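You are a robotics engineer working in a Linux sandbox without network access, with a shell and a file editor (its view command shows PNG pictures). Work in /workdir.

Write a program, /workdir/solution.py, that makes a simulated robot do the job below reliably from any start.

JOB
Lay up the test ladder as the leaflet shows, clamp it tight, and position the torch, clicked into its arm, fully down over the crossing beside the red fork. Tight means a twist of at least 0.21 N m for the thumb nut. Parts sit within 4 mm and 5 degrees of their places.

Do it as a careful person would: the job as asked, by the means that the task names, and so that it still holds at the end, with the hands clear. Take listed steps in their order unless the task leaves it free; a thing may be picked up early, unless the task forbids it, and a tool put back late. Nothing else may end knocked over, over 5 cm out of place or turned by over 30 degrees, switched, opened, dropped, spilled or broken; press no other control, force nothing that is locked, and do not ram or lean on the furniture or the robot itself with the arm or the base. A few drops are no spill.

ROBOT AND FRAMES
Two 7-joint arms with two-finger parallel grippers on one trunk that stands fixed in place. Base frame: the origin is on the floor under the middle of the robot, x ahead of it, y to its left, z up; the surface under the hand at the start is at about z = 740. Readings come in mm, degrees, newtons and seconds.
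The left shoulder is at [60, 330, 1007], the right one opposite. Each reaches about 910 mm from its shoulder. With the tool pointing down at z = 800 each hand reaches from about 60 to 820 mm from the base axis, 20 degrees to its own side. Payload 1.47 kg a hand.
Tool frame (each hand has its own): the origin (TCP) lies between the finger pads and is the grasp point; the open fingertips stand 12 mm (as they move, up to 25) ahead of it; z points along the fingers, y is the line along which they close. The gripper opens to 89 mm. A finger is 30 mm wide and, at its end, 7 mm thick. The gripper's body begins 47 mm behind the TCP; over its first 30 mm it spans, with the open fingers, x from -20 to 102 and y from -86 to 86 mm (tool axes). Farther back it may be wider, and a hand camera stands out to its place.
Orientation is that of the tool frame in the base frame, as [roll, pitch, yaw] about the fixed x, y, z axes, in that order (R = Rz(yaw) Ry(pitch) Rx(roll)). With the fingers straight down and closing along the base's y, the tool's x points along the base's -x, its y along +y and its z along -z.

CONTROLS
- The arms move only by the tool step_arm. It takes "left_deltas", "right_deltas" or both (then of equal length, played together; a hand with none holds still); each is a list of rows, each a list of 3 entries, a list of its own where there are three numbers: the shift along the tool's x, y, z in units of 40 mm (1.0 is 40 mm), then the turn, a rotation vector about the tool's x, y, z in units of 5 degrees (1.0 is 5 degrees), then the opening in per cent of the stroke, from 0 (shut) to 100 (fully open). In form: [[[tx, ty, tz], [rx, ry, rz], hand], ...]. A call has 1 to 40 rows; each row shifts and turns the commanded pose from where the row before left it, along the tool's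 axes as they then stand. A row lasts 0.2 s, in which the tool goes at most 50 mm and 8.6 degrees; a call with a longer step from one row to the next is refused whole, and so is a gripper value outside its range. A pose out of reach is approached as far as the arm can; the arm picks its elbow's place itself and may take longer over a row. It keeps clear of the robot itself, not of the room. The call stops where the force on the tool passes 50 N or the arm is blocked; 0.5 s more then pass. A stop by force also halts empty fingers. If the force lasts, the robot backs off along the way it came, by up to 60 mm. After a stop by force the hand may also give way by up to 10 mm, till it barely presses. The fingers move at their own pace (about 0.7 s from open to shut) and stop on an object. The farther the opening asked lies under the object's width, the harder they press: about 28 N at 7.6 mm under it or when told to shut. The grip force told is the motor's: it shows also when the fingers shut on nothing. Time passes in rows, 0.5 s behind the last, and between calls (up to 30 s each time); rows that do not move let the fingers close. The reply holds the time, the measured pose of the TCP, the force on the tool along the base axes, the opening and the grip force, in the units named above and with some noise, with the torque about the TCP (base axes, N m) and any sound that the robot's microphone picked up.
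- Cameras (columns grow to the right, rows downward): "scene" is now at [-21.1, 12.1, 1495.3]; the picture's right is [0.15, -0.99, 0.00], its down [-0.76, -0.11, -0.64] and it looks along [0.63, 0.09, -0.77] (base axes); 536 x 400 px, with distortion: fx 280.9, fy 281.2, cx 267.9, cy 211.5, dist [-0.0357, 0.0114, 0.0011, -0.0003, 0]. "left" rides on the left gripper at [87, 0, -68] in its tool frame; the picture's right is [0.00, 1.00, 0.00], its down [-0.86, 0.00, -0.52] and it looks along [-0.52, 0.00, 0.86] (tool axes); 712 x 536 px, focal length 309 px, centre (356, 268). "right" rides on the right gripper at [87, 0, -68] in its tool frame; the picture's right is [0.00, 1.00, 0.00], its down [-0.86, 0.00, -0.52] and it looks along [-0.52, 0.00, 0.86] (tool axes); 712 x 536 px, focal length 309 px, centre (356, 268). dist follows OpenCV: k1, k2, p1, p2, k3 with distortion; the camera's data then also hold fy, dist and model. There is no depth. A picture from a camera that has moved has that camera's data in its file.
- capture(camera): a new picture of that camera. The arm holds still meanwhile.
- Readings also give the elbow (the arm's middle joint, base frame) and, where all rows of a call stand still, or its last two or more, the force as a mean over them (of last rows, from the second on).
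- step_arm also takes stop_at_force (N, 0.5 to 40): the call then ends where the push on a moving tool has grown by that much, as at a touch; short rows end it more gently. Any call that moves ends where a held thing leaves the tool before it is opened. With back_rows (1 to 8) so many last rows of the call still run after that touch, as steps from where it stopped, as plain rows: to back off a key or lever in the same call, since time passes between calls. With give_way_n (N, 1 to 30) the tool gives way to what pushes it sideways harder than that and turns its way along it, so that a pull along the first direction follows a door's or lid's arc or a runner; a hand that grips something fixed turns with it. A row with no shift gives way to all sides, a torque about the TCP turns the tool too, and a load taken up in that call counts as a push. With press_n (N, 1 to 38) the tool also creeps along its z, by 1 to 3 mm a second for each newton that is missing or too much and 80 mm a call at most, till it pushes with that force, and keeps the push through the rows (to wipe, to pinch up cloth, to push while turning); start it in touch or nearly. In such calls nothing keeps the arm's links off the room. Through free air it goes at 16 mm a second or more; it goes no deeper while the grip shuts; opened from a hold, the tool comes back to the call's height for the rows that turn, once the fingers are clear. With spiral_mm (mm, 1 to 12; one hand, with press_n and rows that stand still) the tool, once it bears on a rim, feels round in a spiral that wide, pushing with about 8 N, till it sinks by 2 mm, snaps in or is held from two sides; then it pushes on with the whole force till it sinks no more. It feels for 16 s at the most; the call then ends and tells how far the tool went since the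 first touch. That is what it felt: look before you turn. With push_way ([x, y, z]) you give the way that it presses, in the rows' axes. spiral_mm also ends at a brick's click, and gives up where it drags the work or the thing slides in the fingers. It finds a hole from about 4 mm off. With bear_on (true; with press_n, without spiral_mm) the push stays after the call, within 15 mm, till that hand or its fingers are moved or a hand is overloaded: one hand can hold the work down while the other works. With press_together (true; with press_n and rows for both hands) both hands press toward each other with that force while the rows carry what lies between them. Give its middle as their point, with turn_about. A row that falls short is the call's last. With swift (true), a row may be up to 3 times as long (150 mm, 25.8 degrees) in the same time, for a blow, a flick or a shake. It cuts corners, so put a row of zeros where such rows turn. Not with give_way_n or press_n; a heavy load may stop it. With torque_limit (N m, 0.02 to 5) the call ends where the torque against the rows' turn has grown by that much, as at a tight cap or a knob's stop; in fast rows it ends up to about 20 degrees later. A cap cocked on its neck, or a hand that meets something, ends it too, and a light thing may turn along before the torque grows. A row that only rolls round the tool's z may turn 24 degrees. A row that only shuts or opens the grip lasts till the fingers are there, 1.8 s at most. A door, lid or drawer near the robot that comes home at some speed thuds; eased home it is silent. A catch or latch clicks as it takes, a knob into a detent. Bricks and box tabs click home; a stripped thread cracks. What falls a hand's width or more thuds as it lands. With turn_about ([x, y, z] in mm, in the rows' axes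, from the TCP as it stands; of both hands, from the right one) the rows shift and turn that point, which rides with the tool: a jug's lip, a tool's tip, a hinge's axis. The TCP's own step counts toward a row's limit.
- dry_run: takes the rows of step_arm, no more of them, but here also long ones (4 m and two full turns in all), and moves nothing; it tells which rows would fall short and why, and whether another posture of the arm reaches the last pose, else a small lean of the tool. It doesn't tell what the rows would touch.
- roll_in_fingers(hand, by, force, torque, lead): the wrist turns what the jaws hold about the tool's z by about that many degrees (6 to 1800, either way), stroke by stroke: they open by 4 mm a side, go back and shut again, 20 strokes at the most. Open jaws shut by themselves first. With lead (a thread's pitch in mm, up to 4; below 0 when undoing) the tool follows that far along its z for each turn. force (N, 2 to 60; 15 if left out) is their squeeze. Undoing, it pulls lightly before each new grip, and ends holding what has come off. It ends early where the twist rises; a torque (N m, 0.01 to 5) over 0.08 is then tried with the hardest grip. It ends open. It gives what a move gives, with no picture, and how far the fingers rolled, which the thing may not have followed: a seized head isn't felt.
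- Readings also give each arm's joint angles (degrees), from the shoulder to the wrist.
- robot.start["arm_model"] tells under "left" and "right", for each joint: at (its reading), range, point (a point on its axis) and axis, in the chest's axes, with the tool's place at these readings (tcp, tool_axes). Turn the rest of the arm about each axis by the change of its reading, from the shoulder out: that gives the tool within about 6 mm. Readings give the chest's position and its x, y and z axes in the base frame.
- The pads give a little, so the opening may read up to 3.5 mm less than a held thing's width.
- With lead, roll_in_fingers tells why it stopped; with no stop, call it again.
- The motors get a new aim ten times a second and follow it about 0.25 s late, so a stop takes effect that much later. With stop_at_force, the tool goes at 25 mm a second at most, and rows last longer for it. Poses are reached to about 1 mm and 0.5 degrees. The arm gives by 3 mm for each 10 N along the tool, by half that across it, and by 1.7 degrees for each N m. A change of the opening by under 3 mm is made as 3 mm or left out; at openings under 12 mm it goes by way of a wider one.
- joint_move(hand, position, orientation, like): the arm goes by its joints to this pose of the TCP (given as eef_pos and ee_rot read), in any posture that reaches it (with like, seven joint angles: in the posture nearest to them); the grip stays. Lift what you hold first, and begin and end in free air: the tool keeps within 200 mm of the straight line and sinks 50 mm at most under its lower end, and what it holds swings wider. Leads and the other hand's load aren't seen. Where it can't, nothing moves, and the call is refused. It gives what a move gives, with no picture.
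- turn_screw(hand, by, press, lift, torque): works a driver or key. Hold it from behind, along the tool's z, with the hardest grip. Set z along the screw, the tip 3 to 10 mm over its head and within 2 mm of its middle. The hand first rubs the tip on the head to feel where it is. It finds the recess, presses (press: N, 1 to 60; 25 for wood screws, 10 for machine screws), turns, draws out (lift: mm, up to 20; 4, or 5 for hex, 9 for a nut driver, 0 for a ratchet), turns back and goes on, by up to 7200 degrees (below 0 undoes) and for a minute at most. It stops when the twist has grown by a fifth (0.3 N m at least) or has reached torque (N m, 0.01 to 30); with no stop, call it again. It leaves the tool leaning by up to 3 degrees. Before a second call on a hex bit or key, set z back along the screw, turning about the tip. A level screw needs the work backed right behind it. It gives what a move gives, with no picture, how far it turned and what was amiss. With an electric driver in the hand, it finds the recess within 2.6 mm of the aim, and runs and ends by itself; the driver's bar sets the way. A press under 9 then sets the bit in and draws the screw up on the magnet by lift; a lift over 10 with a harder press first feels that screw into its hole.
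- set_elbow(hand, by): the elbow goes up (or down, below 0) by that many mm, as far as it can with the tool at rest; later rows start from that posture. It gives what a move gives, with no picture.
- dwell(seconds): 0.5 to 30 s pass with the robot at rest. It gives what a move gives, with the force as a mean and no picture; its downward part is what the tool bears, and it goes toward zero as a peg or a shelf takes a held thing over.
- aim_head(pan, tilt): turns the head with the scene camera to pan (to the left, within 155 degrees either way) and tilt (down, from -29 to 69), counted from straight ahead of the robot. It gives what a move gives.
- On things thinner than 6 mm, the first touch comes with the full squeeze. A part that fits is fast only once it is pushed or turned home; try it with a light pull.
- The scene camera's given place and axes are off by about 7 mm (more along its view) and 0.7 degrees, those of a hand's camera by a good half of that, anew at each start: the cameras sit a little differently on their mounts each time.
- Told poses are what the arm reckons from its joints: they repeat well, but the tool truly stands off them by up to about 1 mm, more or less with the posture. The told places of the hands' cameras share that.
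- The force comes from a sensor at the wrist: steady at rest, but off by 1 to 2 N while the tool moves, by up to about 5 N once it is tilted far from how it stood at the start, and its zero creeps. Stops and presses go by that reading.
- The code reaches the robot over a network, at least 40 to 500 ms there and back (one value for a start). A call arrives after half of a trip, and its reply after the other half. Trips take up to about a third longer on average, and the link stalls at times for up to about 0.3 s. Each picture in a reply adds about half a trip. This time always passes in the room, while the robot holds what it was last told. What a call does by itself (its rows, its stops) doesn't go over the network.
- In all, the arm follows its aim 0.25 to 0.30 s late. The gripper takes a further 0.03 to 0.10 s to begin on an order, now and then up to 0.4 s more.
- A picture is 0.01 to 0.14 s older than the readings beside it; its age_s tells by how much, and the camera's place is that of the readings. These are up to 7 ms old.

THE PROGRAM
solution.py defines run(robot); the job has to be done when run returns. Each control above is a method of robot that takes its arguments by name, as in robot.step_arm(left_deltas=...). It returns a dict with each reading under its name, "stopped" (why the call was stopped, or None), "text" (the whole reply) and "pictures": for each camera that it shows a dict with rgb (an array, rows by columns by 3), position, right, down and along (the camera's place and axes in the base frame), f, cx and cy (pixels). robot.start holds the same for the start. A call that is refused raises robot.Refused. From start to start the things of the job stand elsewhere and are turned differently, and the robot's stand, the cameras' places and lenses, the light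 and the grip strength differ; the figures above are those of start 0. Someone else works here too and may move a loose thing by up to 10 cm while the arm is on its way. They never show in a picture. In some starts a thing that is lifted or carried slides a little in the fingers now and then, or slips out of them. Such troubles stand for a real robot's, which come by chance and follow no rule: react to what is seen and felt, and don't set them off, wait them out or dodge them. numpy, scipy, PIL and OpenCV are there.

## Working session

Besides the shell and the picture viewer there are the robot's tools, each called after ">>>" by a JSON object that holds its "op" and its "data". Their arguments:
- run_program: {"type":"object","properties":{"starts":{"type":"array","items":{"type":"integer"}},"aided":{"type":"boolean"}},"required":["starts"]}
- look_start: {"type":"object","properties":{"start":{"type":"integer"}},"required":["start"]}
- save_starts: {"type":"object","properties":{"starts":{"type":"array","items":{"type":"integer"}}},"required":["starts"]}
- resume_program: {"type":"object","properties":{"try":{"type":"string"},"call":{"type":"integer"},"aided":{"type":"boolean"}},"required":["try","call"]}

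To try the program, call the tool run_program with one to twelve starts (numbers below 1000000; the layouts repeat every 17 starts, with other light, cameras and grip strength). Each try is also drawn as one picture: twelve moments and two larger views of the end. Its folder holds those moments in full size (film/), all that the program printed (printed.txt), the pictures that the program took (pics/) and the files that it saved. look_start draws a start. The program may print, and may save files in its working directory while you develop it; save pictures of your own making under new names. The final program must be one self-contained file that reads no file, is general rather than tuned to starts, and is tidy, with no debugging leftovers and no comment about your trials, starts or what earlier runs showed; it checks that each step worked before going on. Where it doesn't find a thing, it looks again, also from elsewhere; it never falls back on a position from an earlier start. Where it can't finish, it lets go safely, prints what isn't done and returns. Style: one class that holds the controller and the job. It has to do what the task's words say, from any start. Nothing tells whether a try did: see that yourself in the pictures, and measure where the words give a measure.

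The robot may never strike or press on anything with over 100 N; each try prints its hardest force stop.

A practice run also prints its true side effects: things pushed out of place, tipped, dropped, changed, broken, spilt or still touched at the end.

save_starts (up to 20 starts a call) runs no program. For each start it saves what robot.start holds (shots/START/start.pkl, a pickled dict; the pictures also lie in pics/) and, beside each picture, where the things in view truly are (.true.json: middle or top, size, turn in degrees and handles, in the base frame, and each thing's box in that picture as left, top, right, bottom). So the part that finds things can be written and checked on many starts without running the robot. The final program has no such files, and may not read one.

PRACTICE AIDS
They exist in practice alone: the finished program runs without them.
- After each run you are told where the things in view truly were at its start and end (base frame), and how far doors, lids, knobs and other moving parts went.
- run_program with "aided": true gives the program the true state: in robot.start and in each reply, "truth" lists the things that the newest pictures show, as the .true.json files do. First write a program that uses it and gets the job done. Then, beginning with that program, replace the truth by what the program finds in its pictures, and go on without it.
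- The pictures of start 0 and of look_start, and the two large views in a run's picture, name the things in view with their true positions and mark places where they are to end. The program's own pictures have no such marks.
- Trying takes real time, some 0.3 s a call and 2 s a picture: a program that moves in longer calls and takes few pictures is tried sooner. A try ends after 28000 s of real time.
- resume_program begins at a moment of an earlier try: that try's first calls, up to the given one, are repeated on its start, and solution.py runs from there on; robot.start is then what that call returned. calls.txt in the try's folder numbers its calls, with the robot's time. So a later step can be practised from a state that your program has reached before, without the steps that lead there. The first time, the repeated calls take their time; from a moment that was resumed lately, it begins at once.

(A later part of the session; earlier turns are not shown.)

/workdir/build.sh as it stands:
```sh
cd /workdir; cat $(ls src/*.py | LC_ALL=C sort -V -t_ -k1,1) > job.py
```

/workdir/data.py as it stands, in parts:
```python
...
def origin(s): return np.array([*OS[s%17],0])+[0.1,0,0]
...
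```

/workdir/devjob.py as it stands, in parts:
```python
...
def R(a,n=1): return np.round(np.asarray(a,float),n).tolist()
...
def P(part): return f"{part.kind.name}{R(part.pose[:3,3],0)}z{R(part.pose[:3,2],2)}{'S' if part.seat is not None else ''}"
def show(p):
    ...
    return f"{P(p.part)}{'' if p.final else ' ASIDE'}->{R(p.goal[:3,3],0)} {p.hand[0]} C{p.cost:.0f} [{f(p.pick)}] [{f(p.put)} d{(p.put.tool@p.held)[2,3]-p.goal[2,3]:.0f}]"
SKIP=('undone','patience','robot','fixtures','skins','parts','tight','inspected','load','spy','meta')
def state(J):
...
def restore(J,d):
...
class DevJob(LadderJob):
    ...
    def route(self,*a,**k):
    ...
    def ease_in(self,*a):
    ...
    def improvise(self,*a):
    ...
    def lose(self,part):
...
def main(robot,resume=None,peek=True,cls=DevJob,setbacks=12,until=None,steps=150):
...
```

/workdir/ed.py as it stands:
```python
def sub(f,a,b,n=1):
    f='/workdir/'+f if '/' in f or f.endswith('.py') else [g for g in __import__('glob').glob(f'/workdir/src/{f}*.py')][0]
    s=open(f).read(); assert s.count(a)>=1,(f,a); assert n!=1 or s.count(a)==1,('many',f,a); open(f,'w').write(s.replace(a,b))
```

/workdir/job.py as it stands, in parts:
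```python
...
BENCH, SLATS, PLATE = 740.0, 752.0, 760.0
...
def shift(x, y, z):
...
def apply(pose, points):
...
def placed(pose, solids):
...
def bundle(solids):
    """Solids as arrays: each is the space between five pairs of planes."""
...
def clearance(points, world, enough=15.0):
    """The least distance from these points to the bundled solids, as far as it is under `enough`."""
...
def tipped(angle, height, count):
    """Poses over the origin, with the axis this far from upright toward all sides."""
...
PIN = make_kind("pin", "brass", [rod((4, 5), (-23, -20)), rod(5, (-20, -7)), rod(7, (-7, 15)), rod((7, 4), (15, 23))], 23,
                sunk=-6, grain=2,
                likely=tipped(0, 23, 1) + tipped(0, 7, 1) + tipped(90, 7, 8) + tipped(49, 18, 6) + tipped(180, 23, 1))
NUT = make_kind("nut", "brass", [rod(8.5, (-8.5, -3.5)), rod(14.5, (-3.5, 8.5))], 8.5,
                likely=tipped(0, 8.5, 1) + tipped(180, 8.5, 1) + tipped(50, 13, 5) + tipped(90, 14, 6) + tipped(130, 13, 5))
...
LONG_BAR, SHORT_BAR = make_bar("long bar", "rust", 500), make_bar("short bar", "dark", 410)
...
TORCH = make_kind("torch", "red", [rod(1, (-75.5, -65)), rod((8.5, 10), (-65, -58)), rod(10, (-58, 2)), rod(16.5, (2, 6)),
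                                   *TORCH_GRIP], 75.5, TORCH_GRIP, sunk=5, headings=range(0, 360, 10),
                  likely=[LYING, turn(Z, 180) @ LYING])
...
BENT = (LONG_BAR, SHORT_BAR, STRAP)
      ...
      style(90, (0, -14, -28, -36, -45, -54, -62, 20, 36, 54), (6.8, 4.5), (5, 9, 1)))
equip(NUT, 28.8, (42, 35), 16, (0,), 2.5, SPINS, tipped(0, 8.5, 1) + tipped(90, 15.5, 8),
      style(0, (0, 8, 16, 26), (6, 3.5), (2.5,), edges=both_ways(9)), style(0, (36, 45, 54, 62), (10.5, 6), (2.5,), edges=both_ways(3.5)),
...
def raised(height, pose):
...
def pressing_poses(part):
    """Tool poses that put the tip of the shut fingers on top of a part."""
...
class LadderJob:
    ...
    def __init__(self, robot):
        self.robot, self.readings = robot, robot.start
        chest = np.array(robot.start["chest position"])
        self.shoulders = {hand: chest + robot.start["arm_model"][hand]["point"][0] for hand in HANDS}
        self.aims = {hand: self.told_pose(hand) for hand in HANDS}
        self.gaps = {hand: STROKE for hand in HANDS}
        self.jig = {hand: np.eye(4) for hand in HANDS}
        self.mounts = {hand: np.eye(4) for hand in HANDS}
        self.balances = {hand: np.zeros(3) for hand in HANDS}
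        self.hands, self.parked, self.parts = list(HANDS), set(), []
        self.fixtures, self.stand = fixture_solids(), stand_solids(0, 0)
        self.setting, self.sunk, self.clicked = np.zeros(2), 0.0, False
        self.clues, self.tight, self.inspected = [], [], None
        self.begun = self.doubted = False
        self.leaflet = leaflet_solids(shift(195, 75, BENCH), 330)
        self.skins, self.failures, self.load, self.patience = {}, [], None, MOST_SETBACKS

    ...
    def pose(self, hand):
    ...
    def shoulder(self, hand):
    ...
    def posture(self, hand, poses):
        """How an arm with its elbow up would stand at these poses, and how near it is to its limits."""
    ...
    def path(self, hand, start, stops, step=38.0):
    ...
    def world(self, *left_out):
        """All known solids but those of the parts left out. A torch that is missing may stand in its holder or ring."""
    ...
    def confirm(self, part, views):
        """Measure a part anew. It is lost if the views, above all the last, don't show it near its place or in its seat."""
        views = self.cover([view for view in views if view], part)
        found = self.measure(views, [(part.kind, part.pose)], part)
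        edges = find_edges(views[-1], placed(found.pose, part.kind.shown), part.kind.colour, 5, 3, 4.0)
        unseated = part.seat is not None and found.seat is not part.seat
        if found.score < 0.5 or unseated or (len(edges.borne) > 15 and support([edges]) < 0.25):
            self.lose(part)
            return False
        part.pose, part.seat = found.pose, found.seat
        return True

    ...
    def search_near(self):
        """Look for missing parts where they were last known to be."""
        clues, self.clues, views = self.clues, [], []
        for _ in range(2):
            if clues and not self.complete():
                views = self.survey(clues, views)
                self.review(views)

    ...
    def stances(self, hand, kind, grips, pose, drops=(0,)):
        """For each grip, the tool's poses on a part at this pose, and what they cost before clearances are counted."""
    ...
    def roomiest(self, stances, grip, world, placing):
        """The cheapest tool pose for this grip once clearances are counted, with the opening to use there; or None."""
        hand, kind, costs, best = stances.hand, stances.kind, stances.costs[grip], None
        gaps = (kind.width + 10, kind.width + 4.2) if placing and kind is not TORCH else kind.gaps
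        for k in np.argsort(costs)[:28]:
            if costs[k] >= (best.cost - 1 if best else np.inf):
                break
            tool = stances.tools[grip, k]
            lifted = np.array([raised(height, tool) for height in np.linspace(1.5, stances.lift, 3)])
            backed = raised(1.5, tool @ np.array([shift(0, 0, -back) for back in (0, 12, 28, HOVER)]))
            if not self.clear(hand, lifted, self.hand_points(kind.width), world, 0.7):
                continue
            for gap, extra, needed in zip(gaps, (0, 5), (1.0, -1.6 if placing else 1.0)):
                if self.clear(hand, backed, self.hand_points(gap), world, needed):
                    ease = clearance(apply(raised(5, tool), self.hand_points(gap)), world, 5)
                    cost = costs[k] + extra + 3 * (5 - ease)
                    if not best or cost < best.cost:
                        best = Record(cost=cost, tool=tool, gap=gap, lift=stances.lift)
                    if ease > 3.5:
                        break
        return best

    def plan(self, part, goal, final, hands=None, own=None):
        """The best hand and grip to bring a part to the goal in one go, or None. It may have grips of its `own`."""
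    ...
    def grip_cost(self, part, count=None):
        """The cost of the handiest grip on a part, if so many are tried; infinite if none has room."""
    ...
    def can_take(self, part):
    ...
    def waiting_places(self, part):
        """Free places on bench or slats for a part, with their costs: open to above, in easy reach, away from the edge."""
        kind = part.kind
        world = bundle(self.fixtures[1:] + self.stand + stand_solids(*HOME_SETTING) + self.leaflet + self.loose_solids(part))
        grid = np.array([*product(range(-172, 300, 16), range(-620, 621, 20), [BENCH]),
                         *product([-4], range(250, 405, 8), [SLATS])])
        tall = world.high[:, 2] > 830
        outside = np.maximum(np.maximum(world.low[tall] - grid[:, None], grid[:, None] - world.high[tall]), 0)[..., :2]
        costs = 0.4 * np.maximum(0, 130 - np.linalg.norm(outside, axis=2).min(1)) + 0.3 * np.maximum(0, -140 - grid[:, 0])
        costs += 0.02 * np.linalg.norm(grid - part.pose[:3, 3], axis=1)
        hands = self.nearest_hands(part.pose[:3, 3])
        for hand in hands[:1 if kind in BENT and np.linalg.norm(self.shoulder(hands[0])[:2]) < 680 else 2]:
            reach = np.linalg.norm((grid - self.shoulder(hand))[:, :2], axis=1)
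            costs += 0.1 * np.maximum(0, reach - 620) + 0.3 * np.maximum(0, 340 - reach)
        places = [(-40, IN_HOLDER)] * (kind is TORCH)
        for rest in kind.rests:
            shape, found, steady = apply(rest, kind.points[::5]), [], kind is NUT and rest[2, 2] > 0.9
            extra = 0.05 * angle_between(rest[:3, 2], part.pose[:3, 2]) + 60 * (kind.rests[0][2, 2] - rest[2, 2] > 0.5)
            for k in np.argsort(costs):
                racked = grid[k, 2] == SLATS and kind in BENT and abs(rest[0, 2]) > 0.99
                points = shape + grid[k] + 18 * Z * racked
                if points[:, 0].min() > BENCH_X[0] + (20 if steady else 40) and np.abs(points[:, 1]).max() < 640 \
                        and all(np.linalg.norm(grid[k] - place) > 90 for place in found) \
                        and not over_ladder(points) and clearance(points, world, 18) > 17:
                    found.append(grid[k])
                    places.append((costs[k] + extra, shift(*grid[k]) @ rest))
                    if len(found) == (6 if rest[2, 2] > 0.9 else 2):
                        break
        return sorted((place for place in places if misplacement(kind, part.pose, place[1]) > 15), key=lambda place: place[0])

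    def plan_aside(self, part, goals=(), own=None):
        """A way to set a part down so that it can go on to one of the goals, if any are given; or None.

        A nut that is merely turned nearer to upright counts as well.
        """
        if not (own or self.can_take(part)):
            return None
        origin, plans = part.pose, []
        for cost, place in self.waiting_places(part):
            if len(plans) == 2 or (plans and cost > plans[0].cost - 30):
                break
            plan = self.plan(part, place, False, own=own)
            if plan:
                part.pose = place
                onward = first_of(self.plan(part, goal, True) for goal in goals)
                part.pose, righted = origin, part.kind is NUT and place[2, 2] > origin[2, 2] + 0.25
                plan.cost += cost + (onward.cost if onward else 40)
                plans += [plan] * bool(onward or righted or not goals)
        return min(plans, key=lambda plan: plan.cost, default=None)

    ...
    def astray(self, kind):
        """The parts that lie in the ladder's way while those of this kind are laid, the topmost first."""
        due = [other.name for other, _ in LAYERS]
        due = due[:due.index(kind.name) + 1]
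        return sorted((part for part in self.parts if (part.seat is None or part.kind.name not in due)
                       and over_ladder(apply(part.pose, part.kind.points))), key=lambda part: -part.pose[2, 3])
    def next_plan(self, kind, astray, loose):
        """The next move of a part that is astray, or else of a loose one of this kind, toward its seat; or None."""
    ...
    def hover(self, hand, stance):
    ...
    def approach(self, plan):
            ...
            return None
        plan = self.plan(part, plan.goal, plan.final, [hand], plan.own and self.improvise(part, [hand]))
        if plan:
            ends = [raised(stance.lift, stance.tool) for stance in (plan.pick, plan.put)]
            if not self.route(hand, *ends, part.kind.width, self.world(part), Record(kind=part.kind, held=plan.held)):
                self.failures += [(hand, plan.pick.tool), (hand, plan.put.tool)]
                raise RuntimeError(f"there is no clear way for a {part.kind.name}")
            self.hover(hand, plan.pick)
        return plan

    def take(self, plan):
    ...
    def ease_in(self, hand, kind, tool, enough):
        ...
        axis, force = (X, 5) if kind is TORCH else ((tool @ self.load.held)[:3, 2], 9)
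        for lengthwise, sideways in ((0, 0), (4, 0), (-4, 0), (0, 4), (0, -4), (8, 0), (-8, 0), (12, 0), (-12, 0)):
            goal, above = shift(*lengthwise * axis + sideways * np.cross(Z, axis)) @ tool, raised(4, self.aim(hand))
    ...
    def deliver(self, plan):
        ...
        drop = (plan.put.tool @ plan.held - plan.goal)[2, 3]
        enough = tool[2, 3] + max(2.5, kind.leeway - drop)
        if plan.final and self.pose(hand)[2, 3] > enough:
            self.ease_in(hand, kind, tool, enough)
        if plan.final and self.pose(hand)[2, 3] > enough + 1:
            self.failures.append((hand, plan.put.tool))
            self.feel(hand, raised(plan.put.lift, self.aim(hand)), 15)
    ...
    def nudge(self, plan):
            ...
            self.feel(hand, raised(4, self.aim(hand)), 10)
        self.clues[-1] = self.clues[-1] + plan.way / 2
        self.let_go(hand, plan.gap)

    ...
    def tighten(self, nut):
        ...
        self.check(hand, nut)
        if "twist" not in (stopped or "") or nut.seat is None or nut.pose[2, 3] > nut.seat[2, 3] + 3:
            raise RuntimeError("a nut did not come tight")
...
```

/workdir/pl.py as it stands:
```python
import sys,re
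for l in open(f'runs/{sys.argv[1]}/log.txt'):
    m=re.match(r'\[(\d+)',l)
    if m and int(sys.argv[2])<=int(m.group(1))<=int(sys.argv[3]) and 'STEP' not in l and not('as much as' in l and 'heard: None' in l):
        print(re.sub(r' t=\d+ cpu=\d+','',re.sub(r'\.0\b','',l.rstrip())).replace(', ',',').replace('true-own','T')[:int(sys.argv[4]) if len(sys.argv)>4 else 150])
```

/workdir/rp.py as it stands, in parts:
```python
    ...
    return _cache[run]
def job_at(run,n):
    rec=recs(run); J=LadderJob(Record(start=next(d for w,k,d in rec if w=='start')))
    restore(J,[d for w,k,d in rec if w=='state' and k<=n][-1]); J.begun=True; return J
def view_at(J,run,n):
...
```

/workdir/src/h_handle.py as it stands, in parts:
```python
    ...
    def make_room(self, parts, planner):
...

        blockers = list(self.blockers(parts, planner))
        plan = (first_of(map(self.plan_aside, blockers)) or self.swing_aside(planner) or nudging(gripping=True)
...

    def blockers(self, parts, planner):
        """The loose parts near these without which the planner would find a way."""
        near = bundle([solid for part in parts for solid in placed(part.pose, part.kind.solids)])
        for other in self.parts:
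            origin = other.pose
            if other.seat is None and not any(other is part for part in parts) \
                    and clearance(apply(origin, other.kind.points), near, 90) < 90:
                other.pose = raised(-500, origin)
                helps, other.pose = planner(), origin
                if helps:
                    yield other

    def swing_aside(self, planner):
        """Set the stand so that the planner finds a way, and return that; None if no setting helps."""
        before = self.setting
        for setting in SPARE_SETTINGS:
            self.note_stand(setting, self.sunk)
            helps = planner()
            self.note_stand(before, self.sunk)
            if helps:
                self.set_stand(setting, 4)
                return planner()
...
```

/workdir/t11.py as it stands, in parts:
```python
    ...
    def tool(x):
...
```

```bash
cd /workdir && python3 - <<'E'
from ed import sub
sub('h_', "nut.pose[2, 3] > nut.seat[2, 3] + 3:", "nut.pose[2, 3] > nut.seat[2, 3] + 5:")
sub('h_', """        enough = tool[2, 3] + max(2.5, kind.leeway - drop)
        if plan.final and self.pose(hand)[2, 3] > enough:
            self.ease_in(hand, kind, tool, enough)
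        if plan.final and self.pose(hand)[2, 3] > enough + 1:
""", """        home, entered = (tool[2, 3] + max(2.5, leeway - drop) for leeway in (kind.leeway / 2, kind.leeway))
        if plan.final and self.pose(hand)[2, 3] > home:
            self.ease_in(hand, kind, tool, home)
        if plan.final and self.pose(hand)[2, 3] > entered + 1:
""")
sub('h_', "(8, 0), (-8, 0), (12, 0), (-12, 0)):", "(8, 0), (-8, 0), (12, 0), (-12, 0), (0, 0)):")
sub('h_', """        plan = self.plan(part, plan.goal, plan.final, [hand], plan.own and self.improvise(part, [hand]))
        if plan:
            ends = [raised(stance.lift, stance.tool) for stance in (plan.pick, plan.put)]
            if not self.route(hand, *ends, part.kind.width, self.world(part), Record(kind=part.kind, held=plan.held)):
                self.failures += [(hand, plan.pick.tool), (hand, plan.put.tool)]
                raise RuntimeError(f"there is no clear way for a {part.kind.name}")
            self.hover(hand, plan.pick)
        return plan
""", """        anew = self.plan(part, plan.goal, plan.final, [hand], plan.own and self.improvise(part, [hand]))
        if not anew:
            self.failures += [(hand, plan.pick.tool)] * 2
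            return None
        ends = [raised(stance.lift, stance.tool) for stance in (anew.pick, anew.put)]
        if not self.route(hand, *ends, part.kind.width, self.world(part), Record(kind=part.kind, held=anew.held)):
            self.failures += [(hand, anew.pick.tool), (hand, anew.put.tool)]
            raise RuntimeError(f"there is no clear way for a {part.kind.name}")
        self.hover(hand, anew.pick)
        return anew
""")
sub('h_', """        self.lose(part)
        if plan.gap:""", """        part.pose = shift(*plan.way / 2) @ part.pose
        self.lose(part)
        if plan.gap:""")
sub('h_', """        self.clues[-1] = self.clues[-1] + plan.way / 2
""", "")
# evidence
sub('f_track', """            self.lose(part)
            return False
""", """            self.evidence = views if unseated and part.kind.half > 50 else self.evidence
            self.lose(part)
            return False
""")
sub('f_track', """        clues, self.clues, views = self.clues, [], []
""", """        clues, self.clues, views, self.evidence = self.clues, [], self.evidence, []
""")
sub('f_track', '''"""Look for missing parts where they were last known to be."""''', '''"""Look for missing parts where they were last known to be, minding any views that showed one out of its seat."""''')
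sub('c_', "self.clues, self.tight, self.inspected = [], [], None", "self.clues, self.evidence, self.tight, self.inspected = [], [], [], None")
sub('./devjob.py', "SKIP=('undone',", "SKIP=('evidence','undone',")
# upside-down rest
sub('a3', "tipped(0, 8.5, 1) + tipped(90, 15.5, 8),", "tipped(0, 8.5, 1) + tipped(90, 15.5, 8) + tipped(180, 8.5, 1),")
sub('g_', "+ 60 * (kind.rests[0][2, 2] - rest[2, 2] > 0.5)", "+ (0, 60, 400)[round(kind.rests[0][2, 2] - rest[2, 2])]")
sub('g_', "steady = apply(rest, kind.points[::5]), [], kind is NUT and rest[2, 2] > 0.9", "steady = apply(rest, kind.points[::5]), [], kind is NUT and rest[2, 2] > 0.9")
sub('g_', """        A nut that is merely turned nearer to upright counts as well.""", """        A nut that is merely turned nearer to upright counts as well, and so does one that is left on its head in the open.""")
sub('g_', """part.kind is NUT and place[2, 2] > origin[2, 2] + 0.25""", """part.kind is NUT and not -0.9 < place[2, 2] < origin[2, 2] + 0.25""")
# bars in the jig
sub('g_', "due = due[:due.index(kind.name) + 1]", "due = due[:due.index(kind.name) + 1 + (kind is LONG_BAR)]")
sub('g_', """        gaps = (kind.width + 10, kind.width + 4.2) if placing and kind is not TORCH else kind.gaps
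""", """        snug = placing or (kind in BENT and stances.lift == kind.lift)
        gaps = (kind.width + 10, kind.width + 4.2) if snug and kind is not TORCH else kind.gaps
""")
sub('g_', "(1.0, -1.6 if placing else 1.0)", "(1.0, -1.6 if snug else 1.0)")
E
sh build.sh; cat > t34.py <<'E'
from rp import *
import time
J=job_at('033_start25',617); print([P(p) for p in J.parts if p.kind in BENT])
t=time.time(); bar=next(p for p in J.parts if p.kind is LONG_BAR); print(R(bar.pose,2))
print([P(p) for p in J.astray(LONG_BAR)], J.can_take(bar))
print(show(J.next_plan(LONG_BAR,J.astray(LONG_BAR),[])),time.time()-t)
for n in (619,651,714,800):
    J=job_at('033_start30',n); t=time.time(); nut=[p for p in J.parts if p.kind is NUT and p.seat is None]; print([P(p) for p in nut])
    print(show(J.next_plan(NUT,[],nut)),time.time()-t)
E
python3 t34.py
```

```text
['strap[-5.0, 282.0, 757.0]z[1.0, 0.0, -0.0]']Traceback (most recent call last):
  File "/workdir/t34.py", line 4, in <module>
    t=time.time(); bar=next(p for p in J.parts if p.kind is LONG_BAR); print(R(bar.pose,2))
                       ~~~~^^^^^^^^^^^^^^^^^^^^^^^^^^^^^^^^^^^^^^^^^^
StopIteration
```

```bash
cd /workdir && python3 - <<'E'
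s=open('rp.py').read()
s=s.replace("def job_at(run,n):","def job_at(run,n,first=False):").replace("restore(J,[d for w,k,d in rec if w=='state' and k<=n][-1])","restore(J,next(d for w,k,d in rec if w=='state' and k==n) if first else [d for w,k,d in rec if w=='state' and k<=n][-1])")
open('rp.py','w').write(s)
E
sed -i "s/job_at('033_start25',617)/job_at('033_start25',617,1)/; s/job_at('033_start30',n)/job_at('033_start30',n,1)/; s/(619,651,714,800)/(632,651,714,800)/" t34.py; python3 t34.py
```

```text
['strap[-5.0, 282.0, 757.0]z[1.0, 0.0, -0.0]', 'long bar[28.0, 7.0, 768.0]z[0.02, -1.0, -0.03]', 'short bar[-61.0, 1.0, 766.0]z[-0.0, -1.0, 0.0]S']
[[0.95, 0.31, 0.02, 28.16], [0.02, -0.02, -1.0, 6.53], [-0.31, 0.95, -0.03, 768.34], [0.0, 0.0, 0.0, 1.0]]
['long bar[28.0, 7.0, 768.0]z[0.02, -1.0, -0.03]'] True
long bar[28.0, 7.0, 768.0]z[0.02, -1.0, -0.03]->[29.0, 0.0, 767.0] l C78 [t14 g19 c25] [t23 g19 c27 d3] 0.9259600639343262
['nut[-5.0, -424.0, 748.0]z[0.0, -0.0, -1.0]']
nut[-5.0, -424.0, 748.0]z[0.0, -0.0, -1.0] ASIDE->[-44.0, -500.0, 748.0] r C490 [t36 g42 c11] [t36 g39 c8 d0] 2.7463603019714355
['nut[-4.0, -423.0, 749.0]z[-0.0, 0.0, -1.0]']
nut[-4.0, -423.0, 749.0]z[-0.0, 0.0, -1.0] ASIDE->[-44.0, -500.0, 748.0] r C479 [t20 g42 c14] [t20 g39 c4 d0] 1.3157012462615967
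['nut[-4.0, -424.0, 749.0]z[0.0, -0.0, -1.0]']
nut[-4.0, -424.0, 749.0]z[0.0, -0.0, -1.0] ASIDE->[-44.0, -500.0, 748.0] r C479 [t20 g42 c13] [t20 g39 c5 d0] 1.2202434539794922
['nut[-5.0, -424.0, 751.0]z[0.25, 0.14, -0.96]']
nut[-5.0, -424.0, 751.0]z[0.25, 0.14, -0.96] ASIDE->[-44.0, -500.0, 748.0] l C491 [t14 g42 c3] [t20 g39 c17 d0] 0.8237171173095703
```

```bash
cd /workdir && cat > t35.py <<'E'
from rp import *
import time
J=job_at('033_start31',230,1); pin=next(p for p in J.parts if p.kind is PIN and p.seat is None); print(P(pin),[R(J.shoulder(h)) for h in HANDS],J.hands, R(J.leaflet[0].corners,0))
print('as is',J.grip_cost(pin))
J.parts=[p for p in J.parts if p.kind is not TORCH]; J.missing=lambda k:0
print('no torch',J.grip_cost(pin), bool(J.improvise(pin,J.hands)))
J.leaflet=[]; print('no leaflet',J.grip_cost(pin), bool(J.improvise(pin,J.hands)))
J.stand=[]; print('no stand',J.grip_cost(pin), bool(J.improvise(pin,J.hands)))
for h in HANDS:
    T=pressing_poses(pin); print(h,J.posture(h,T).strain.min())
E
python3 t35.py
```

```text
pin[313.0, -169.0, 748.0]z[0.97, -0.24, -0.0] [[-483.4, 100.0, 1006.9], [-484.9, -558.9, 1006.9]] ['left', 'right'] [[264.0, -112.0, 740.0], [217.0, 337.0, 740.0], [319.0, -106.0, 708.0], [272.0, 343.0, 708.0], [417.0, -96.0, 1006.0], [370.0, 353.0, 1006.0], [472.0, -90.0, 974.0], [425.0, 359.0, 974.0]]
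as is inf
no torch 41.67839320126609 True
no leaflet 36.79088141494504 True
no stand 36.79088141494504 True
left 0.6234497471238644
right 1.0
```

```bash
cd /workdir && python3 - <<'E'
from ed import sub
s=open('src/h_handle.py').read()
old=s[s.index('    def blockers('):s.index('    def swing_aside(')]
new='''    def blockers(self, parts, planner):
        """The loose parts near these without which the planner would find a way: each by itself, or else all together."""
        def helps(*others):
            origins = [other.pose for other in others]
            for other in others:
                other.pose = raised(-500, other.pose)
            plan = planner()
            for other, origin in zip(others, origins):
                other.pose = origin
            return plan

        def looms(other):
            points = apply(other.pose, other.kind.points)
            reach = 80 + points[:, 2].max() - BENCH
            return other.seat is None and not any(other is part for part in parts) and clearance(points, solids, reach) < reach

        solids = bundle([solid for part in parts for solid in placed(part.pose, part.kind.solids)])
        near = list(filter(looms, self.parts))
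        return list(filter(helps, near)) or (near if len(near) > 1 and helps(*near) else [])

'''
sub('h_',old,new)
sub('h_',"blockers = list(self.blockers(parts, planner))","blockers = self.blockers(parts, planner)")
E
sh build.sh; cat > t35.py <<'E'
from rp import *
import time
J=job_at('033_start31',230,1); pin=next(p for p in J.parts if p.kind is PIN and p.seat is None)
t=time.time(); B=J.blockers([pin],lambda:J.next_plan(PIN,[],[pin])); print([P(b) for b in B],time.time()-t)
print([show(J.plan_aside(b)) for b in B])
E
python3 t35.py; cat > solution.py <<'E'
import sys; sys.path.insert(0,'/workdir')
import devjob
def run(robot): devjob.main(robot, peek=False, resume=('033_start31',230))
E
```

```text
['torch[141.0, -151.0, 837.0]z[-0.0, -0.0, 1.0]'] 1.0451552867889404
['torch[141.0, -151.0, 837.0]z[-0.0, -0.0, 1.0] ASIDE->[-92.0, -520.0, 754.0] l C94 [t45 g44 c10] [t47 g44 c12 d0]']
```

>>> {"op": "resume_program", "data": {"try": "033_start31", "call": 230, "aided": true}}

```text
start 31: the program ran to its end; ended at 1778 s after 529 calls; force stops 0; side effects: none; picture: runs/034_start31/film.png
truly, at the start (base frame, mm): locating pin middle [655.0, 246.0, 758.0], turned 22.0 degrees; locating pin middle [381.0, 321.0, 763.0], turned 70.0 degrees; locating pin middle [739.0, 275.0, 763.0], turned -167.0 degrees; locating pin middle [750.0, 54.0, 763.0], turned 138.0 degrees; long curved bar middle [616.0, 619.0, 756.0], turned 178.0 degrees; short curved bar middle [490.0, 555.0, 759.0], turned -180.0 degrees; ladder rung middle [372.0, -183.0, 756.0], turned -13.0 degrees; ladder rung middle [428.0, -108.0, 753.0], turned 0.0 degrees; ladder rung middle [459.0, -93.0, 752.0], turned -1.0 degrees; ladder rung middle [499.0, -177.0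, 756.0], turned -5.0 degrees; ladder rung middle [535.0, -173.0, 756.0], turned 0.0 degrees; ladder rung middle [572.0, -178.0, 756.0], turned 0.0 degrees; ladder rung middle [741.0, -88.0, 744.0], turned -3.0 degrees; clamp strap middle [540.0, 498.0, 757.0], turned 1.0 degrees; thumb nut middle [577.0, 190.0, 768.0], turned -157.0 degrees; thumb nut middle [619.0, 478.0, 748.0], turned -76.0 degrees
truly, at the end (base frame, mm): locating pin middle [486.0, 331.0, 767.0], turned 69.0 degrees; locating pin middle [486.0, 130.0, 767.0], turned 133.0 degrees; locating pin middle [544.0, 115.0, 767.0], turned -89.0 degrees; long curved bar middle [558.0, 230.0, 767.0], turned -89.0 degrees; short curved bar middle [472.0, 231.0, 767.0], turned -90.0 degrees; ladder rung middle [520.0, 143.0, 778.0], turned 79.0 degrees; ladder rung middle [521.0, 317.0, 778.0], turned 101.0 degrees; ladder rung middle [509.0, 360.0, 778.0], turned 106.0 degrees; ladder rung middle [529.0, 231.0, 778.0], turned 90.0 degrees; ladder rung middle [526.0, 273.0, 778.0], turned 96.0 degrees; ladder rung middle [526.0, 187.0, 778.0], turned 85.0 degrees; ladder rung middle [509.0, 101.0, 778.0], turned 20.0 degrees; clamp strap middle [513.0, 230.0, 787.0], turned -90.0 degrees; thumb nut middle [498.0, 393.0, 800.0], turned -126.0 degrees; thumb nut middle [498.0, 67.0, 800.0], turned 8.0 degrees; tacking torch middle [565.0, 134.0, 862.0], turned -84.0 degrees
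Setback: the right hand was stopped: stopped in row 5 (right hand): the held thing left the tool; the commanded pose is now the measured one
Setback: the left hand was stopped: stopped in row 6 (left hand): the held thing left the tool; the commanded pose is now the measured one
The job is done.
```

```bash
cd /workdir; python3 an.py 034_start31 | cut -c1-220; cat > solution.py <<'E'
import sys; sys.path.insert(0,'/workdir')
import devjob
def run(robot): devjob.main(robot, peek=False, resume=('033_start25',617), until='rung')
E
```

```text
== 034_start31 [759 t=1777 cpu=52] END ['torch[20.0, -96.0, 859.0]z[0.0, -0
   [360] rung[-117,-337,754]z[-0,-0.99,0.13]->[-25,87,778] l C11 [t9 g22 c9] [t0 g18 c2 d0]
      [379] EASED 6 -> 1.5
   [386] rung[197,-319,744]z[0.05,1,0]->[-18,44,778] r C41 [t28 g22 c9] [t28 g18 c6 d0]
      [402] SETBACK the right hand was stopped: stopped in row 5 (right hand): the held thing left the tool; the commanded pose is now the me
   [607] nut[-158,-237,755]z[0.73,0.68,-0.03]->[-46,-163,808] l C54 [t37 g42 c21] [t54 g39 c22 d0]
      [615] confirm nut[-159,-236,758]z[0.71,0.7,-0.03] sc 0.66 moved 3.2 [611,615] T [-0.2,-1.2,-3.3] tilt 90 yaw -44
      [622]    step_arm stopped: stopped in row 6 (left hand): the held thing left the tool; the commanded pose is now the measured one heard
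      [622] SETBACK the left hand was stopped: stopped in row 6 (left hand): the held thing left the tool; the commanded pose is now the meas
      [630] detect 2 views: nut[-165,-239,751]z[-0.07,-0.52,0.85]0.86 missing {}
   [713] torch[-91,-521,757]z[-1,-0.01,-0.03]->[20,-95,903] l C30 [t47 g44 c14] [t45 g44 c9 d0]
      [732] EASED 64.1 -> -1.3
```

>>> {"op": "resume_program", "data": {"try": "033_start25", "call": 617, "aided": true}}

```text
start 25: the program ran to its end; ended at 1501 s after 226 calls; force stops 0; side effects: none; picture: runs/035_start25/film.png
truly, at the start (base frame, mm): locating pin middle [600.0, 17.0, 763.0], turned 33.0 degrees; locating pin middle [649.0, -233.0, 763.0], turned 124.0 degrees; locating pin middle [669.0, -22.0, 763.0], turned -120.0 degrees; locating pin middle [635.0, 75.0, 765.0], turned -90.0 degrees; long curved bar middle [523.0, 465.0, 754.0], turned -178.0 degrees; short curved bar middle [490.0, 358.0, 759.0], turned 0.0 degrees; ladder rung middle [341.0, -394.0, 756.0], turned 1.0 degrees; ladder rung middle [372.0, -373.0, 756.0], turned 1.0 degrees; ladder rung middle [412.0, -382.0, 756.0], turned 8.0 degrees; ladder rung middle [453.0, -390.0, 756.0], turned 0.0 degrees; ladder rung middle [494.0, -377.0, 756.0], turned -1.0 degrees; ladder rung middle [533.0, -383.0, 756.0], turned 1.0 degrees; ladder rung middle [663.0, -390.0, 744.0], turned 23.0 degrees; clamp strap middle [490.0, 296.0, 757.0], turned 0.0 degrees; thumb nut middle [498.0, 19.0, 768.0], turned 71.0 degrees; thumb nut middle [709.0, -178.0, 748.0], turned -82.0 degrees
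truly, at the end (base frame, mm): locating pin middle [436.0, 131.0, 767.0], turned 21.0 degrees; locating pin middle [436.0, -71.0, 767.0], turned -141.0 degrees; locating pin middle [494.0, -85.0, 767.0], turned -149.0 degrees; locating pin middle [494.0, 145.0, 767.0], turned 33.0 degrees; long curved bar middle [508.0, 30.0, 767.0], turned -90.0 degrees; short curved bar middle [421.0, 29.0, 767.0], turned -90.0 degrees; ladder rung middle [459.0, -99.0, 778.0], turned 73.0 degrees; ladder rung middle [460.0, 160.0, 778.0], turned 106.0 degrees; ladder rung middle [470.0, -57.0, 778.0], turned 79.0 degrees; ladder rung middle [478.0, 30.0, 778.0], turned 90.0 degrees; ladder rung middle [475.0, 74.0, 778.0], turned 96.0 degrees; ladder rung middle [469.0, 116.0, 778.0], turned 101.0 degrees; ladder rung middle [476.0, -14.0, 778.0], turned 84.0 degrees; clamp strap middle [490.0, 296.0, 757.0], turned 0.0 degrees; thumb nut middle [322.0, 110.0, 748.0], turned 115.0 degrees; thumb nut middle [709.0, -178.0, 748.0], turned -82.0 degrees
Setback: a long bar would not go into its seat
The job is done.
```

```bash
cd /workdir && python3 pl.py 035_start25 617 720 200 | head -40;  python3 pl.py 034_start31 230 300 200 | head -30; python3 pl.py 034_start31 700 760 200
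```

```text
[617] PLAN long bar[28,7,768]z[0.02,-1,-0.03]->[29,0,767] l C78 [t14 g19 c25] [t23 g19 c27 d3]
[623] confirm long bar[28,6,768]z[0.01,-1,-0.03] sc 0.83 moved 0.9 [620,623] T [-0.2,0.3,-0.1] tilt 19 yaw -89
[628] took long bar[28,6,768]z[0.01,-1,-0.03]->[29,0,767] l C78 [t14 g19 c25] [t23 g19 c27 d3] gap 14.4
[632] felt short 8.5 at [21,-4,799] F [-0.1,1.1,-2.4]
[635] felt short 8.3 at [21,-4,799] F [-0.2,1.8,-2.9]
[638] felt short 11.5 at [22,-7,802] F [1.4,3.9,-2.8]
[641] felt short 10.2 at [21,-3,800] F [1.6,-1.1,-2.5]
[644] felt short 12.6 at [23,-2,803] F [-0.5,-1.6,-2.6]
[647] felt short 9.4 at [19,-4,800] F [3.4,-2.2,-2.4]
[650] felt short 11.5 at [22,-7,801] F [0.2,2,-3.2]
[653] felt short 11.1 at [21,-3,799] F [0,-0.1,-1.2]
[656] felt short 15.3 at [22,-6,803] F [0.9,4.6,-2.9]
[659] felt short 14.1 at [21,-2,800] F [0.1,1.2,-2.5]
[662] felt short 8 at [21,-4,799] F [0.5,1,-3.3]
[662] EASED 7.5 -> 7
[663] SETBACK a long bar would not go into its seat < deliver carry_out carry_out work_on advance
[667] felt short 29.1 at [29,2,798] F [0.3,0.9,-1.6]
[673] confirm long bar[28,6,768]z[0.01,-1,-0.03] sc 0.83 moved 8.1 [670,673] T [0.4,-0.2,-0.3] tilt 19 yaw -89
[673] PLAN long bar[28,6,768]z[0.01,-1,-0.03]->[29,0,767] r C79 [t2 g19 c22] [t20 g24 c29 d6]
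[680] confirm long bar[28,6,769]z[0.01,-1,-0.03] sc 0.89 moved 0.9 [677,680] T [0.2,-1.3,-0.6] tilt 19 yaw -89
[685] took long bar[28,6,769]z[0.01,-1,-0.03]->[29,0,767] r C71 [t2 g19 c21] [t20 g24 c29 d6] gap 15.7
[694] confirm long bar[29,-1,767]z[0,-1,0]S sc 0.96 moved 1.4 [691,694] T [-0.8,0,0.1] tilt 0 yaw -90
[694] PLAN rung[-94,379,744]z[0.01,-1,0]->[-35,129,778] l C21 [t5 g22 c2] [t0 g18 c2 d0]
[702] confirm rung[-94,379,744]z[0.01,-1,0] sc 1.03 moved 0.2 [699,702] T [0.7,-0.2,-0.6] tilt 0 yaw 0
[707] took rung[-94,379,744]z[0.01,-1,0]->[-35,129,778] l C13 [t5 g22 c1] [t0 g18 c3 d0] gap 8
[716] confirm rung[-35,130,778]z[0.96,0.28,0]S sc 0.89 moved 0.5 [713,716] T [1.3,0.1,-0.6] tilt 0 yaw 106
[716] PLAN rung[-60,401,744]z[-0,-1,0]->[-25,87,778] l C13 [t5 g22 c2] [t0 g18 c2 d0]
[230] PLAN torch[141,-151,837]z[-0,-0,1] ASIDE->[-92,-520,754] l C94 [t45 g44 c10] [t47 g44 c12 d0]
[236] confirm torch[141,-151,837]z[0,0,1] sc 0.66 moved 0.5 [233,236]
[241] took torch[141,-151,837]z[0,0,1] ASIDE->[-92,-520,754] l C28 [t45 g44 c9] [t47 g44 c12 d0] gap 28.9
[246] felt short 5.3 at [-128,-522,774] F [0.1,0.2,0.1]
[252] confirm torch[-91,-521,757]z[-1,-0.01,-0.03] sc 0.72 moved 3.2 [249,252]
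[252] PLAN pin[313,-169,748]z[0.97,-0.24,-0] ASIDE->[-140,-580,747] l C215 [t37 g26 c36] [t37 g18 c18 d0]
[258] confirm pin[313,-170,748]z[0.97,-0.24,0.01] sc 0.91 moved 1.2 [255,258] T [-0.5,-0.5,-1.3] tilt 90 yaw -104
[263] took pin[313,-170,748]z[0.97,-0.24,0.01] ASIDE->[-140,-580,747] l C64 [t38 g26 c34] [t37 g18 c19 d0] gap 13.7
[267] felt short 3.5 at [-142,-576,774] F [-0.5,0.1,2.6]
[273] confirm pin[-139,-579,748]z[1,0,0.01] sc 0.90 moved 2.1 [270,273] T [-0.7,-0.4,-0.4] tilt 90 yaw -90
[273] PLAN pin[-139,-579,748]z[1,0,0.01]->[-0,-115,767] r C64 [t36 g26 c9] [t54 g24 c41 d7]
[281] confirm pin[-140,-578,747]z[1,0.01,0.01] sc 0.84 moved 2.1 [277,281] T [-0.4,0.4,0.2] tilt 90 yaw -90
[286] took pin[-140,-578,747]z[1,0.01,0.01]->[-0,-115,767] r C54 [t36 g26 c7] [t54 g24 c40 d7] gap 13.7
[295] confirm pin[-0,-115,767]z[-0,-0,1]S sc 0.91 moved 0.4 [292,295] T [-0.5,0.9,-0.6] tilt 0 yaw -89
[295] PLAN long bar[72,375,761]z[-1,0.03,0.01]->[29,0,767] l C54 [t29 g28 c6] [t12 g19 c30 d0]
[704] steered [19.1,-97.7,909] -> [19.8,-95.6,909.3] goal [19.6,-95.4] aim [20.3,-92.7,909.5] [0.1,-3.4,0.3]
[706] dragged [89.2,61.9]
[713] ring True [89.4,62.2] 0.1 [20.3,-95.2]
[713] PLAN torch[-91,-521,757]z[-1,-0.01,-0.03]->[20,-95,903] l C30 [t47 g44 c14] [t45 g44 c9 d0]
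[720] confirm torch[-91,-521,756]z[-1,-0.01,-0.03] sc 0.72 moved 2 [717,720] T [-1.8,-0.3,2] tilt 92 yaw 31
[725] took torch[-91,-521,756]z[-1,-0.01,-0.03]->[20,-95,903] l C27 [t47 g44 c11] [t45 g44 c10 d0] gap 28.9
[730] felt short 65.1 at [19,-78,1002] F [0.6,0.9,0.4]
[732] EASED 64.1 -> -1.3
[733]    step_arm stopped: stopped in row 14 (left hand): the force on the tool changed by as much as was asked; the commanded pose now lies on the row's line,as far along as the tool got heard: snap
[734] felt short 27.4 at [21,-79,894] F [0.6,1.1,1]
[735] steered [21.1,-78.9,894.3] -> [19.2,-79.1,894.6] goal [19.2,-78.8] aim [19.6,-78.8,894.3] [3.1,-1.4,-0.1]
[742] confirm torch[19,-92,861]z[-0,-0,1] sc 0.70 moved 3.7 [738,742]
[742] DRAG from [88.8,65.7] [89.2,62.2] 2
[750] steered [20.3,-92.4,928.2] -> [19.9,-95.4,928.1] goal [19.6,-95.4] aim [18.8,-98.8,928.3] [1.1,5.1,1.4]
[757] confirm torch[20,-96,859]z[0,-0,1] sc 0.88 moved 2.1 [753,757]
[757] dragged [89.3,62.4]
[759] END ['torch[20,-96,859]z[0,-0,1]']
```

```bash
cd /workdir && cat src/d_look.py src/e_survey.py; cat build.sh; awk 'length>120' job.py | wc -l; awk 'length>125' job.py | wc -l; which pyflakes flake8 black ruff; python3 -c "import pyflakes" 
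```

```text
    # ------------------------------------------------------------ looking

    def look(self, hand):
        view = make_view(self.robot.capture(camera=hand)["pictures"][hand])
        view.hand, view.gap, view.tool = hand, self.gap(hand), self.told_pose(hand)
        return self.prepare(view)

    def prepare(self, view):
        """Give a view its calibrated pose, what the fixtures would look like in it, and its colour balance."""
        to_jig = np.linalg.inv(self.jig[view.hand])
        view.pose = to_jig @ view.told @ self.mounts[view.hand]
        hand = placed(to_jig @ view.tool, finger_solids(view.gap) + linkage_solids(view.gap) + HAND_BODY[:1])
        depth, tint = render(view, self.fixtures + self.stand + self.leaflet + hand)
        view.depth, view.tint = view.bare = cv2.erode(depth, np.ones((3, 3))), tint
        view.maps = {}
        balance = colour_balance(view)
        view.balance = self.balances[view.hand] = self.balances[view.hand] if balance is None else balance
        return view

    def viewpoints(self, hand, target, distance, direction=-Z, insist=1.0, apart_from=(), showing=(), roll=None):
        """Tool poses from which the hand's camera sees the target, the handiest first.

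        The camera should look along `direction`, from another side than the places in `apart_from`, and have the
        points in `showing` in its picture, clear of the fingers.
        """
        here = self.aim(hand)
        turns = np.array([here[:3, :3], *LOOKING_TURNS])[:, None]
        rays = np.array([unit(np.array([-np.tan(back), np.tan(side), 1]))
                         for back, side in product(np.radians([4, 18, 32]), np.radians([0, -22, 22]))])
        sights = np.einsum("tsij,sj->tsi", turns, rays)
        poses = np.tile(np.eye(4), (*sights.shape[:2], 1, 1))
        poses[..., :3, :3], poses[..., :3, 3] = turns, target - distance * sights - turns @ CAMERA
        poses, sights = poses.reshape(-1, 4, 4), sights.reshape(-1, 3)
        arm = self.posture(hand, poses)
        costs = (insist * angle_between(sights, direction) + 0.25 * angle_between(poses[:, :3, 2], -Z) + 30 * arm.strain
                 + 0.04 * np.linalg.norm(poses[:, :3, 3] - here[:3, 3], axis=1)
                 + np.tile(np.abs(rays[:, 1]), len(turns)) * 12)
        if roll is None:
            costs += 0.1 * abs(arm.roll - self.wrist_angle(hand)) + 0.15 * angle_between(poses[:, :3, 2], here[:3, 2])
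        else:
            costs += 0.6 * abs(arm.roll - roll)
        for camera in apart_from:
            costs += 3 * np.maximum(0, 30 - angle_between(sights, target - camera))
        for point in showing:
            seen = (np.einsum("pi,pij->pj", point - poses[:, :3, 3], poses[:, :3, :3]) - CAMERA) @ CAMERA_AXES.T
            right, down = np.abs(seen[:, 0]) / np.abs(seen[:, 2]), seen[:, 1] / np.abs(seen[:, 2])
            costs += 35 * ((right > 1.02) | (down < -0.75) | (down > 0.03 + 0.6 * np.maximum(0, right - 0.35)))
        world, points = self.world(), self.hand_points(max(self.gap(hand), self.gaps[hand]))
        sighted = [part for part in self.parts if np.linalg.norm((part.pose[:3, 3] - target)[:2]) < 30]
        walls = bundle(self.fixtures + self.stand + self.leaflet + self.loose_solids(*sighted))
        for k in np.argsort(costs):
            if arm.strain[k] < 0.9 and poses[k, 2, 3] > 840 and self.clear(hand, poses[k:k + 1], points, world, 14) \
                    and clearance(target - np.outer(np.arange(25, distance, 6), sights[k]), walls, 5) > 2:
                yield poses[k]

    def look_at(self, hand, target, distance, **wishes):
        """Take a picture of the target; None if this hand cannot."""
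        self.park(other_hand(hand))
        for pose in islice(self.viewpoints(hand, np.asarray(target, float), distance, **wishes), 6):
            stops = self.way_to(hand, pose)
            if stops:
                self.move(hand, *stops)
                self.raise_elbow(hand)
                return self.look(hand)
        return None

    def nearest_hands(self, point):
        return sorted(self.hands, key=lambda hand: np.linalg.norm(point - self.shoulder(hand)))

    # ------------------------------------------------------------ the jig and the cameras

    def calibrate(self, hand, views, reaches):
        """Fit the jig's pose and the camera's mount to the plate, the rail and the holes; tells how well they fit."""
        landmarks = [([PLATE_SOLID], "plate", 9, 0.5), ([RAIL_SOLID], "rail", 9, 0.5)]
        landmarks += [(placed(hole, [rod(5.5, (-0.1, 0))]), "hole", 3, 1.0) for hole in HOLES]
        jig = self.jig[hand]
        centre = shift(0, 0, PLATE)
        spread = np.array([30, 30, 2, 0.15, 0.15, 5, 4, 4, 4, 0.4, 0.4, 0.4])

        def settle(values):
            self.jig[hand] = jig @ centre @ shift(*values[:3]) @ turn(values[3:6]) @ np.linalg.inv(centre)
            self.mounts[hand] = shift(*values[6:9]) @ turn(values[9:])
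            for view in views:
                view.pose = np.linalg.inv(self.jig[hand]) @ view.told @ self.mounts[hand]

        def misfits(values):
            settle(values)
            return np.concatenate([weight * edges.strength * dot(project(view, edges.points)[0] - edges.pixels, edges.normals)
                                   for view, edges, weight in found] + [2 * values / spread])

        values = np.concatenate([np.zeros(6), self.mounts[hand][:3, 3], turn_vector(self.mounts[hand])])
        for reach in reaches:
            found = [(view, find_edges(view, solids, colour, reach, spacing), weight)
                     for view in map(self.prepare, views) for solids, colour, spacing, weight in landmarks]
            values = least_squares(misfits, values, loss="soft_l1", f_scale=reach / 6, x_scale=spread, max_nfev=12).x
            settle(values)
        for view in views:
            self.prepare(view)
        return support([edges for _, edges, _ in found])

    def find_jig(self):
        pictures = self.robot.start["pictures"]
        for attempt in range(len(SEARCH_PLACES) + 1):
            views = {name: make_view(picture) for name, picture in pictures.items()}
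            for score, pose in sorted((match_jig(view) for view in views.values()), key=lambda match: -match[0]):
                for hand in sorted(HANDS, key=lambda hand: np.linalg.norm(views[hand].told[:2, 3] - pose[:2, 3])):
                    view = views[hand]
                    view.hand, view.gap, view.tool = hand, self.gap(hand), self.told_pose(hand)
                    self.jig[hand], self.mounts[hand] = pose, np.eye(4)
                    if score > 0.35 and self.calibrate(hand, [view], (14, 9, 5, 3)) > 0.55:
                        self.jig[other_hand(hand)], self.mounts[other_hand(hand)] = self.jig[hand], np.eye(4)
                        return
            if attempt < len(SEARCH_PLACES):
                pictures = self.look_around(*SEARCH_PLACES[attempt])
        raise RuntimeError("the jig was not found")

    def look_around(self, left, right, pan):
        """Pictures of all cameras, with the hands held high at these places across the robot."""
        for hand, across in zip(HANDS, (left, right)):
            self.jig[hand] = np.eye(4)
            self.move(hand, shift(380, across, 1100) @ turn(Z, 60 if hand == "left" else -60) @ turn(Y, 180))
        self.call("aim_head", pan=pan, tilt=52)
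        return {name: self.robot.capture(camera=name)["pictures"][name] for name in ("scene", *HANDS)}

    def calibrate_hands(self):
        """Let each hand that reaches the jig look at it from all round; returns the pictures."""
        centre, views = np.array([-29.0, 0.0, PLATE]), []
        self.hands = [hand for hand in self.nearest_hands(centre)
                      if np.linalg.norm((centre - self.shoulder(hand))[:2]) < 800]
        for hand in self.hands[::-1]:
            side, own = np.sign(self.wrist_angle(hand)), []
            for roll, lean in ((130, 20), (65, 0), (0, 20), (-65, 0), (-130, 20)):
                direction = turn(Z, 1.4 * roll)[:3, :3] @ turn(Y, lean)[:3, :3] @ -Z
                view = self.look_at(hand, centre, 235, direction=direction, insist=0.3, roll=side * roll,
                                    apart_from=[view.pose[:3, 3] for view in own[-1:]])
                own += [view] if view else []
            if len(own) < 3 or self.calibrate(hand, own, (14, 8, 4, 3)) < 0.6:
                self.hands.remove(hand)
            else:
                views += own
        if not self.hands:
            raise RuntimeError("no hand could measure the jig")
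        return views

    def survey(self, places, earlier=()):
        """Look at each place from two sides other than those of the earlier views; returns all the views."""
        views = list(earlier)
        for place in sorted(np.array(places, float), key=lambda place: self.hands.index(self.nearest_hands(place)[0])):
            cameras, count = [view.pose[:3, 3] for view in best_views(earlier, place, 2)], len(views)
            for hand in np.repeat(self.nearest_hands(place), 2).tolist():
                view = len(views) < count + 2 and self.look_at(hand, place, 230, insist=0.6, apart_from=cameras)
                if view:
                    views.append(view)
                    cameras.append(view.pose[:3, 3])
        return views

    def look_across(self, hand, part, tool):
        """A near picture of a part along the line on which the tool closes, to go with the one from the tool."""
        centre, across = part.pose[:3, 3], unit(tool[:3, 1] * (1, 1, 0))
        across *= np.copysign(0.7, dot(across, centre - self.shoulder(hand)))
        return self.look_at(hand, centre, 150 + part.kind.half / 2, direction=across - Z, insist=0.8,
                            apart_from=[apply(tool, CAMERA - HOVER * Z)],
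                            showing=apply(part.pose, spine(part.kind, (-part.kind.half, part.kind.half))))
cd /workdir; cat $(ls src/*.py | LC_ALL=C sort -V -t_ -k1,1) > job.py
47
20which: no pyflakes in (/usr/local/sbin:/usr/local/bin:/usr/sbin:/usr/bin:/sbin:/bin)
which: no flake8 in (/usr/local/sbin:/usr/local/bin:/usr/sbin:/usr/bin:/sbin:/bin)
which: no black in (/usr/local/sbin:/usr/local/bin:/usr/sbin:/usr/bin:/sbin:/bin)
which: no ruff in (/usr/local/sbin:/usr/local/bin:/usr/sbin:/usr/bin:/sbin:/bin)
Traceback (most recent call last):
  File "<string>", line 1, in <module>
    import pyflakes
ModuleNotFoundError: No module named 'pyflakes'
```

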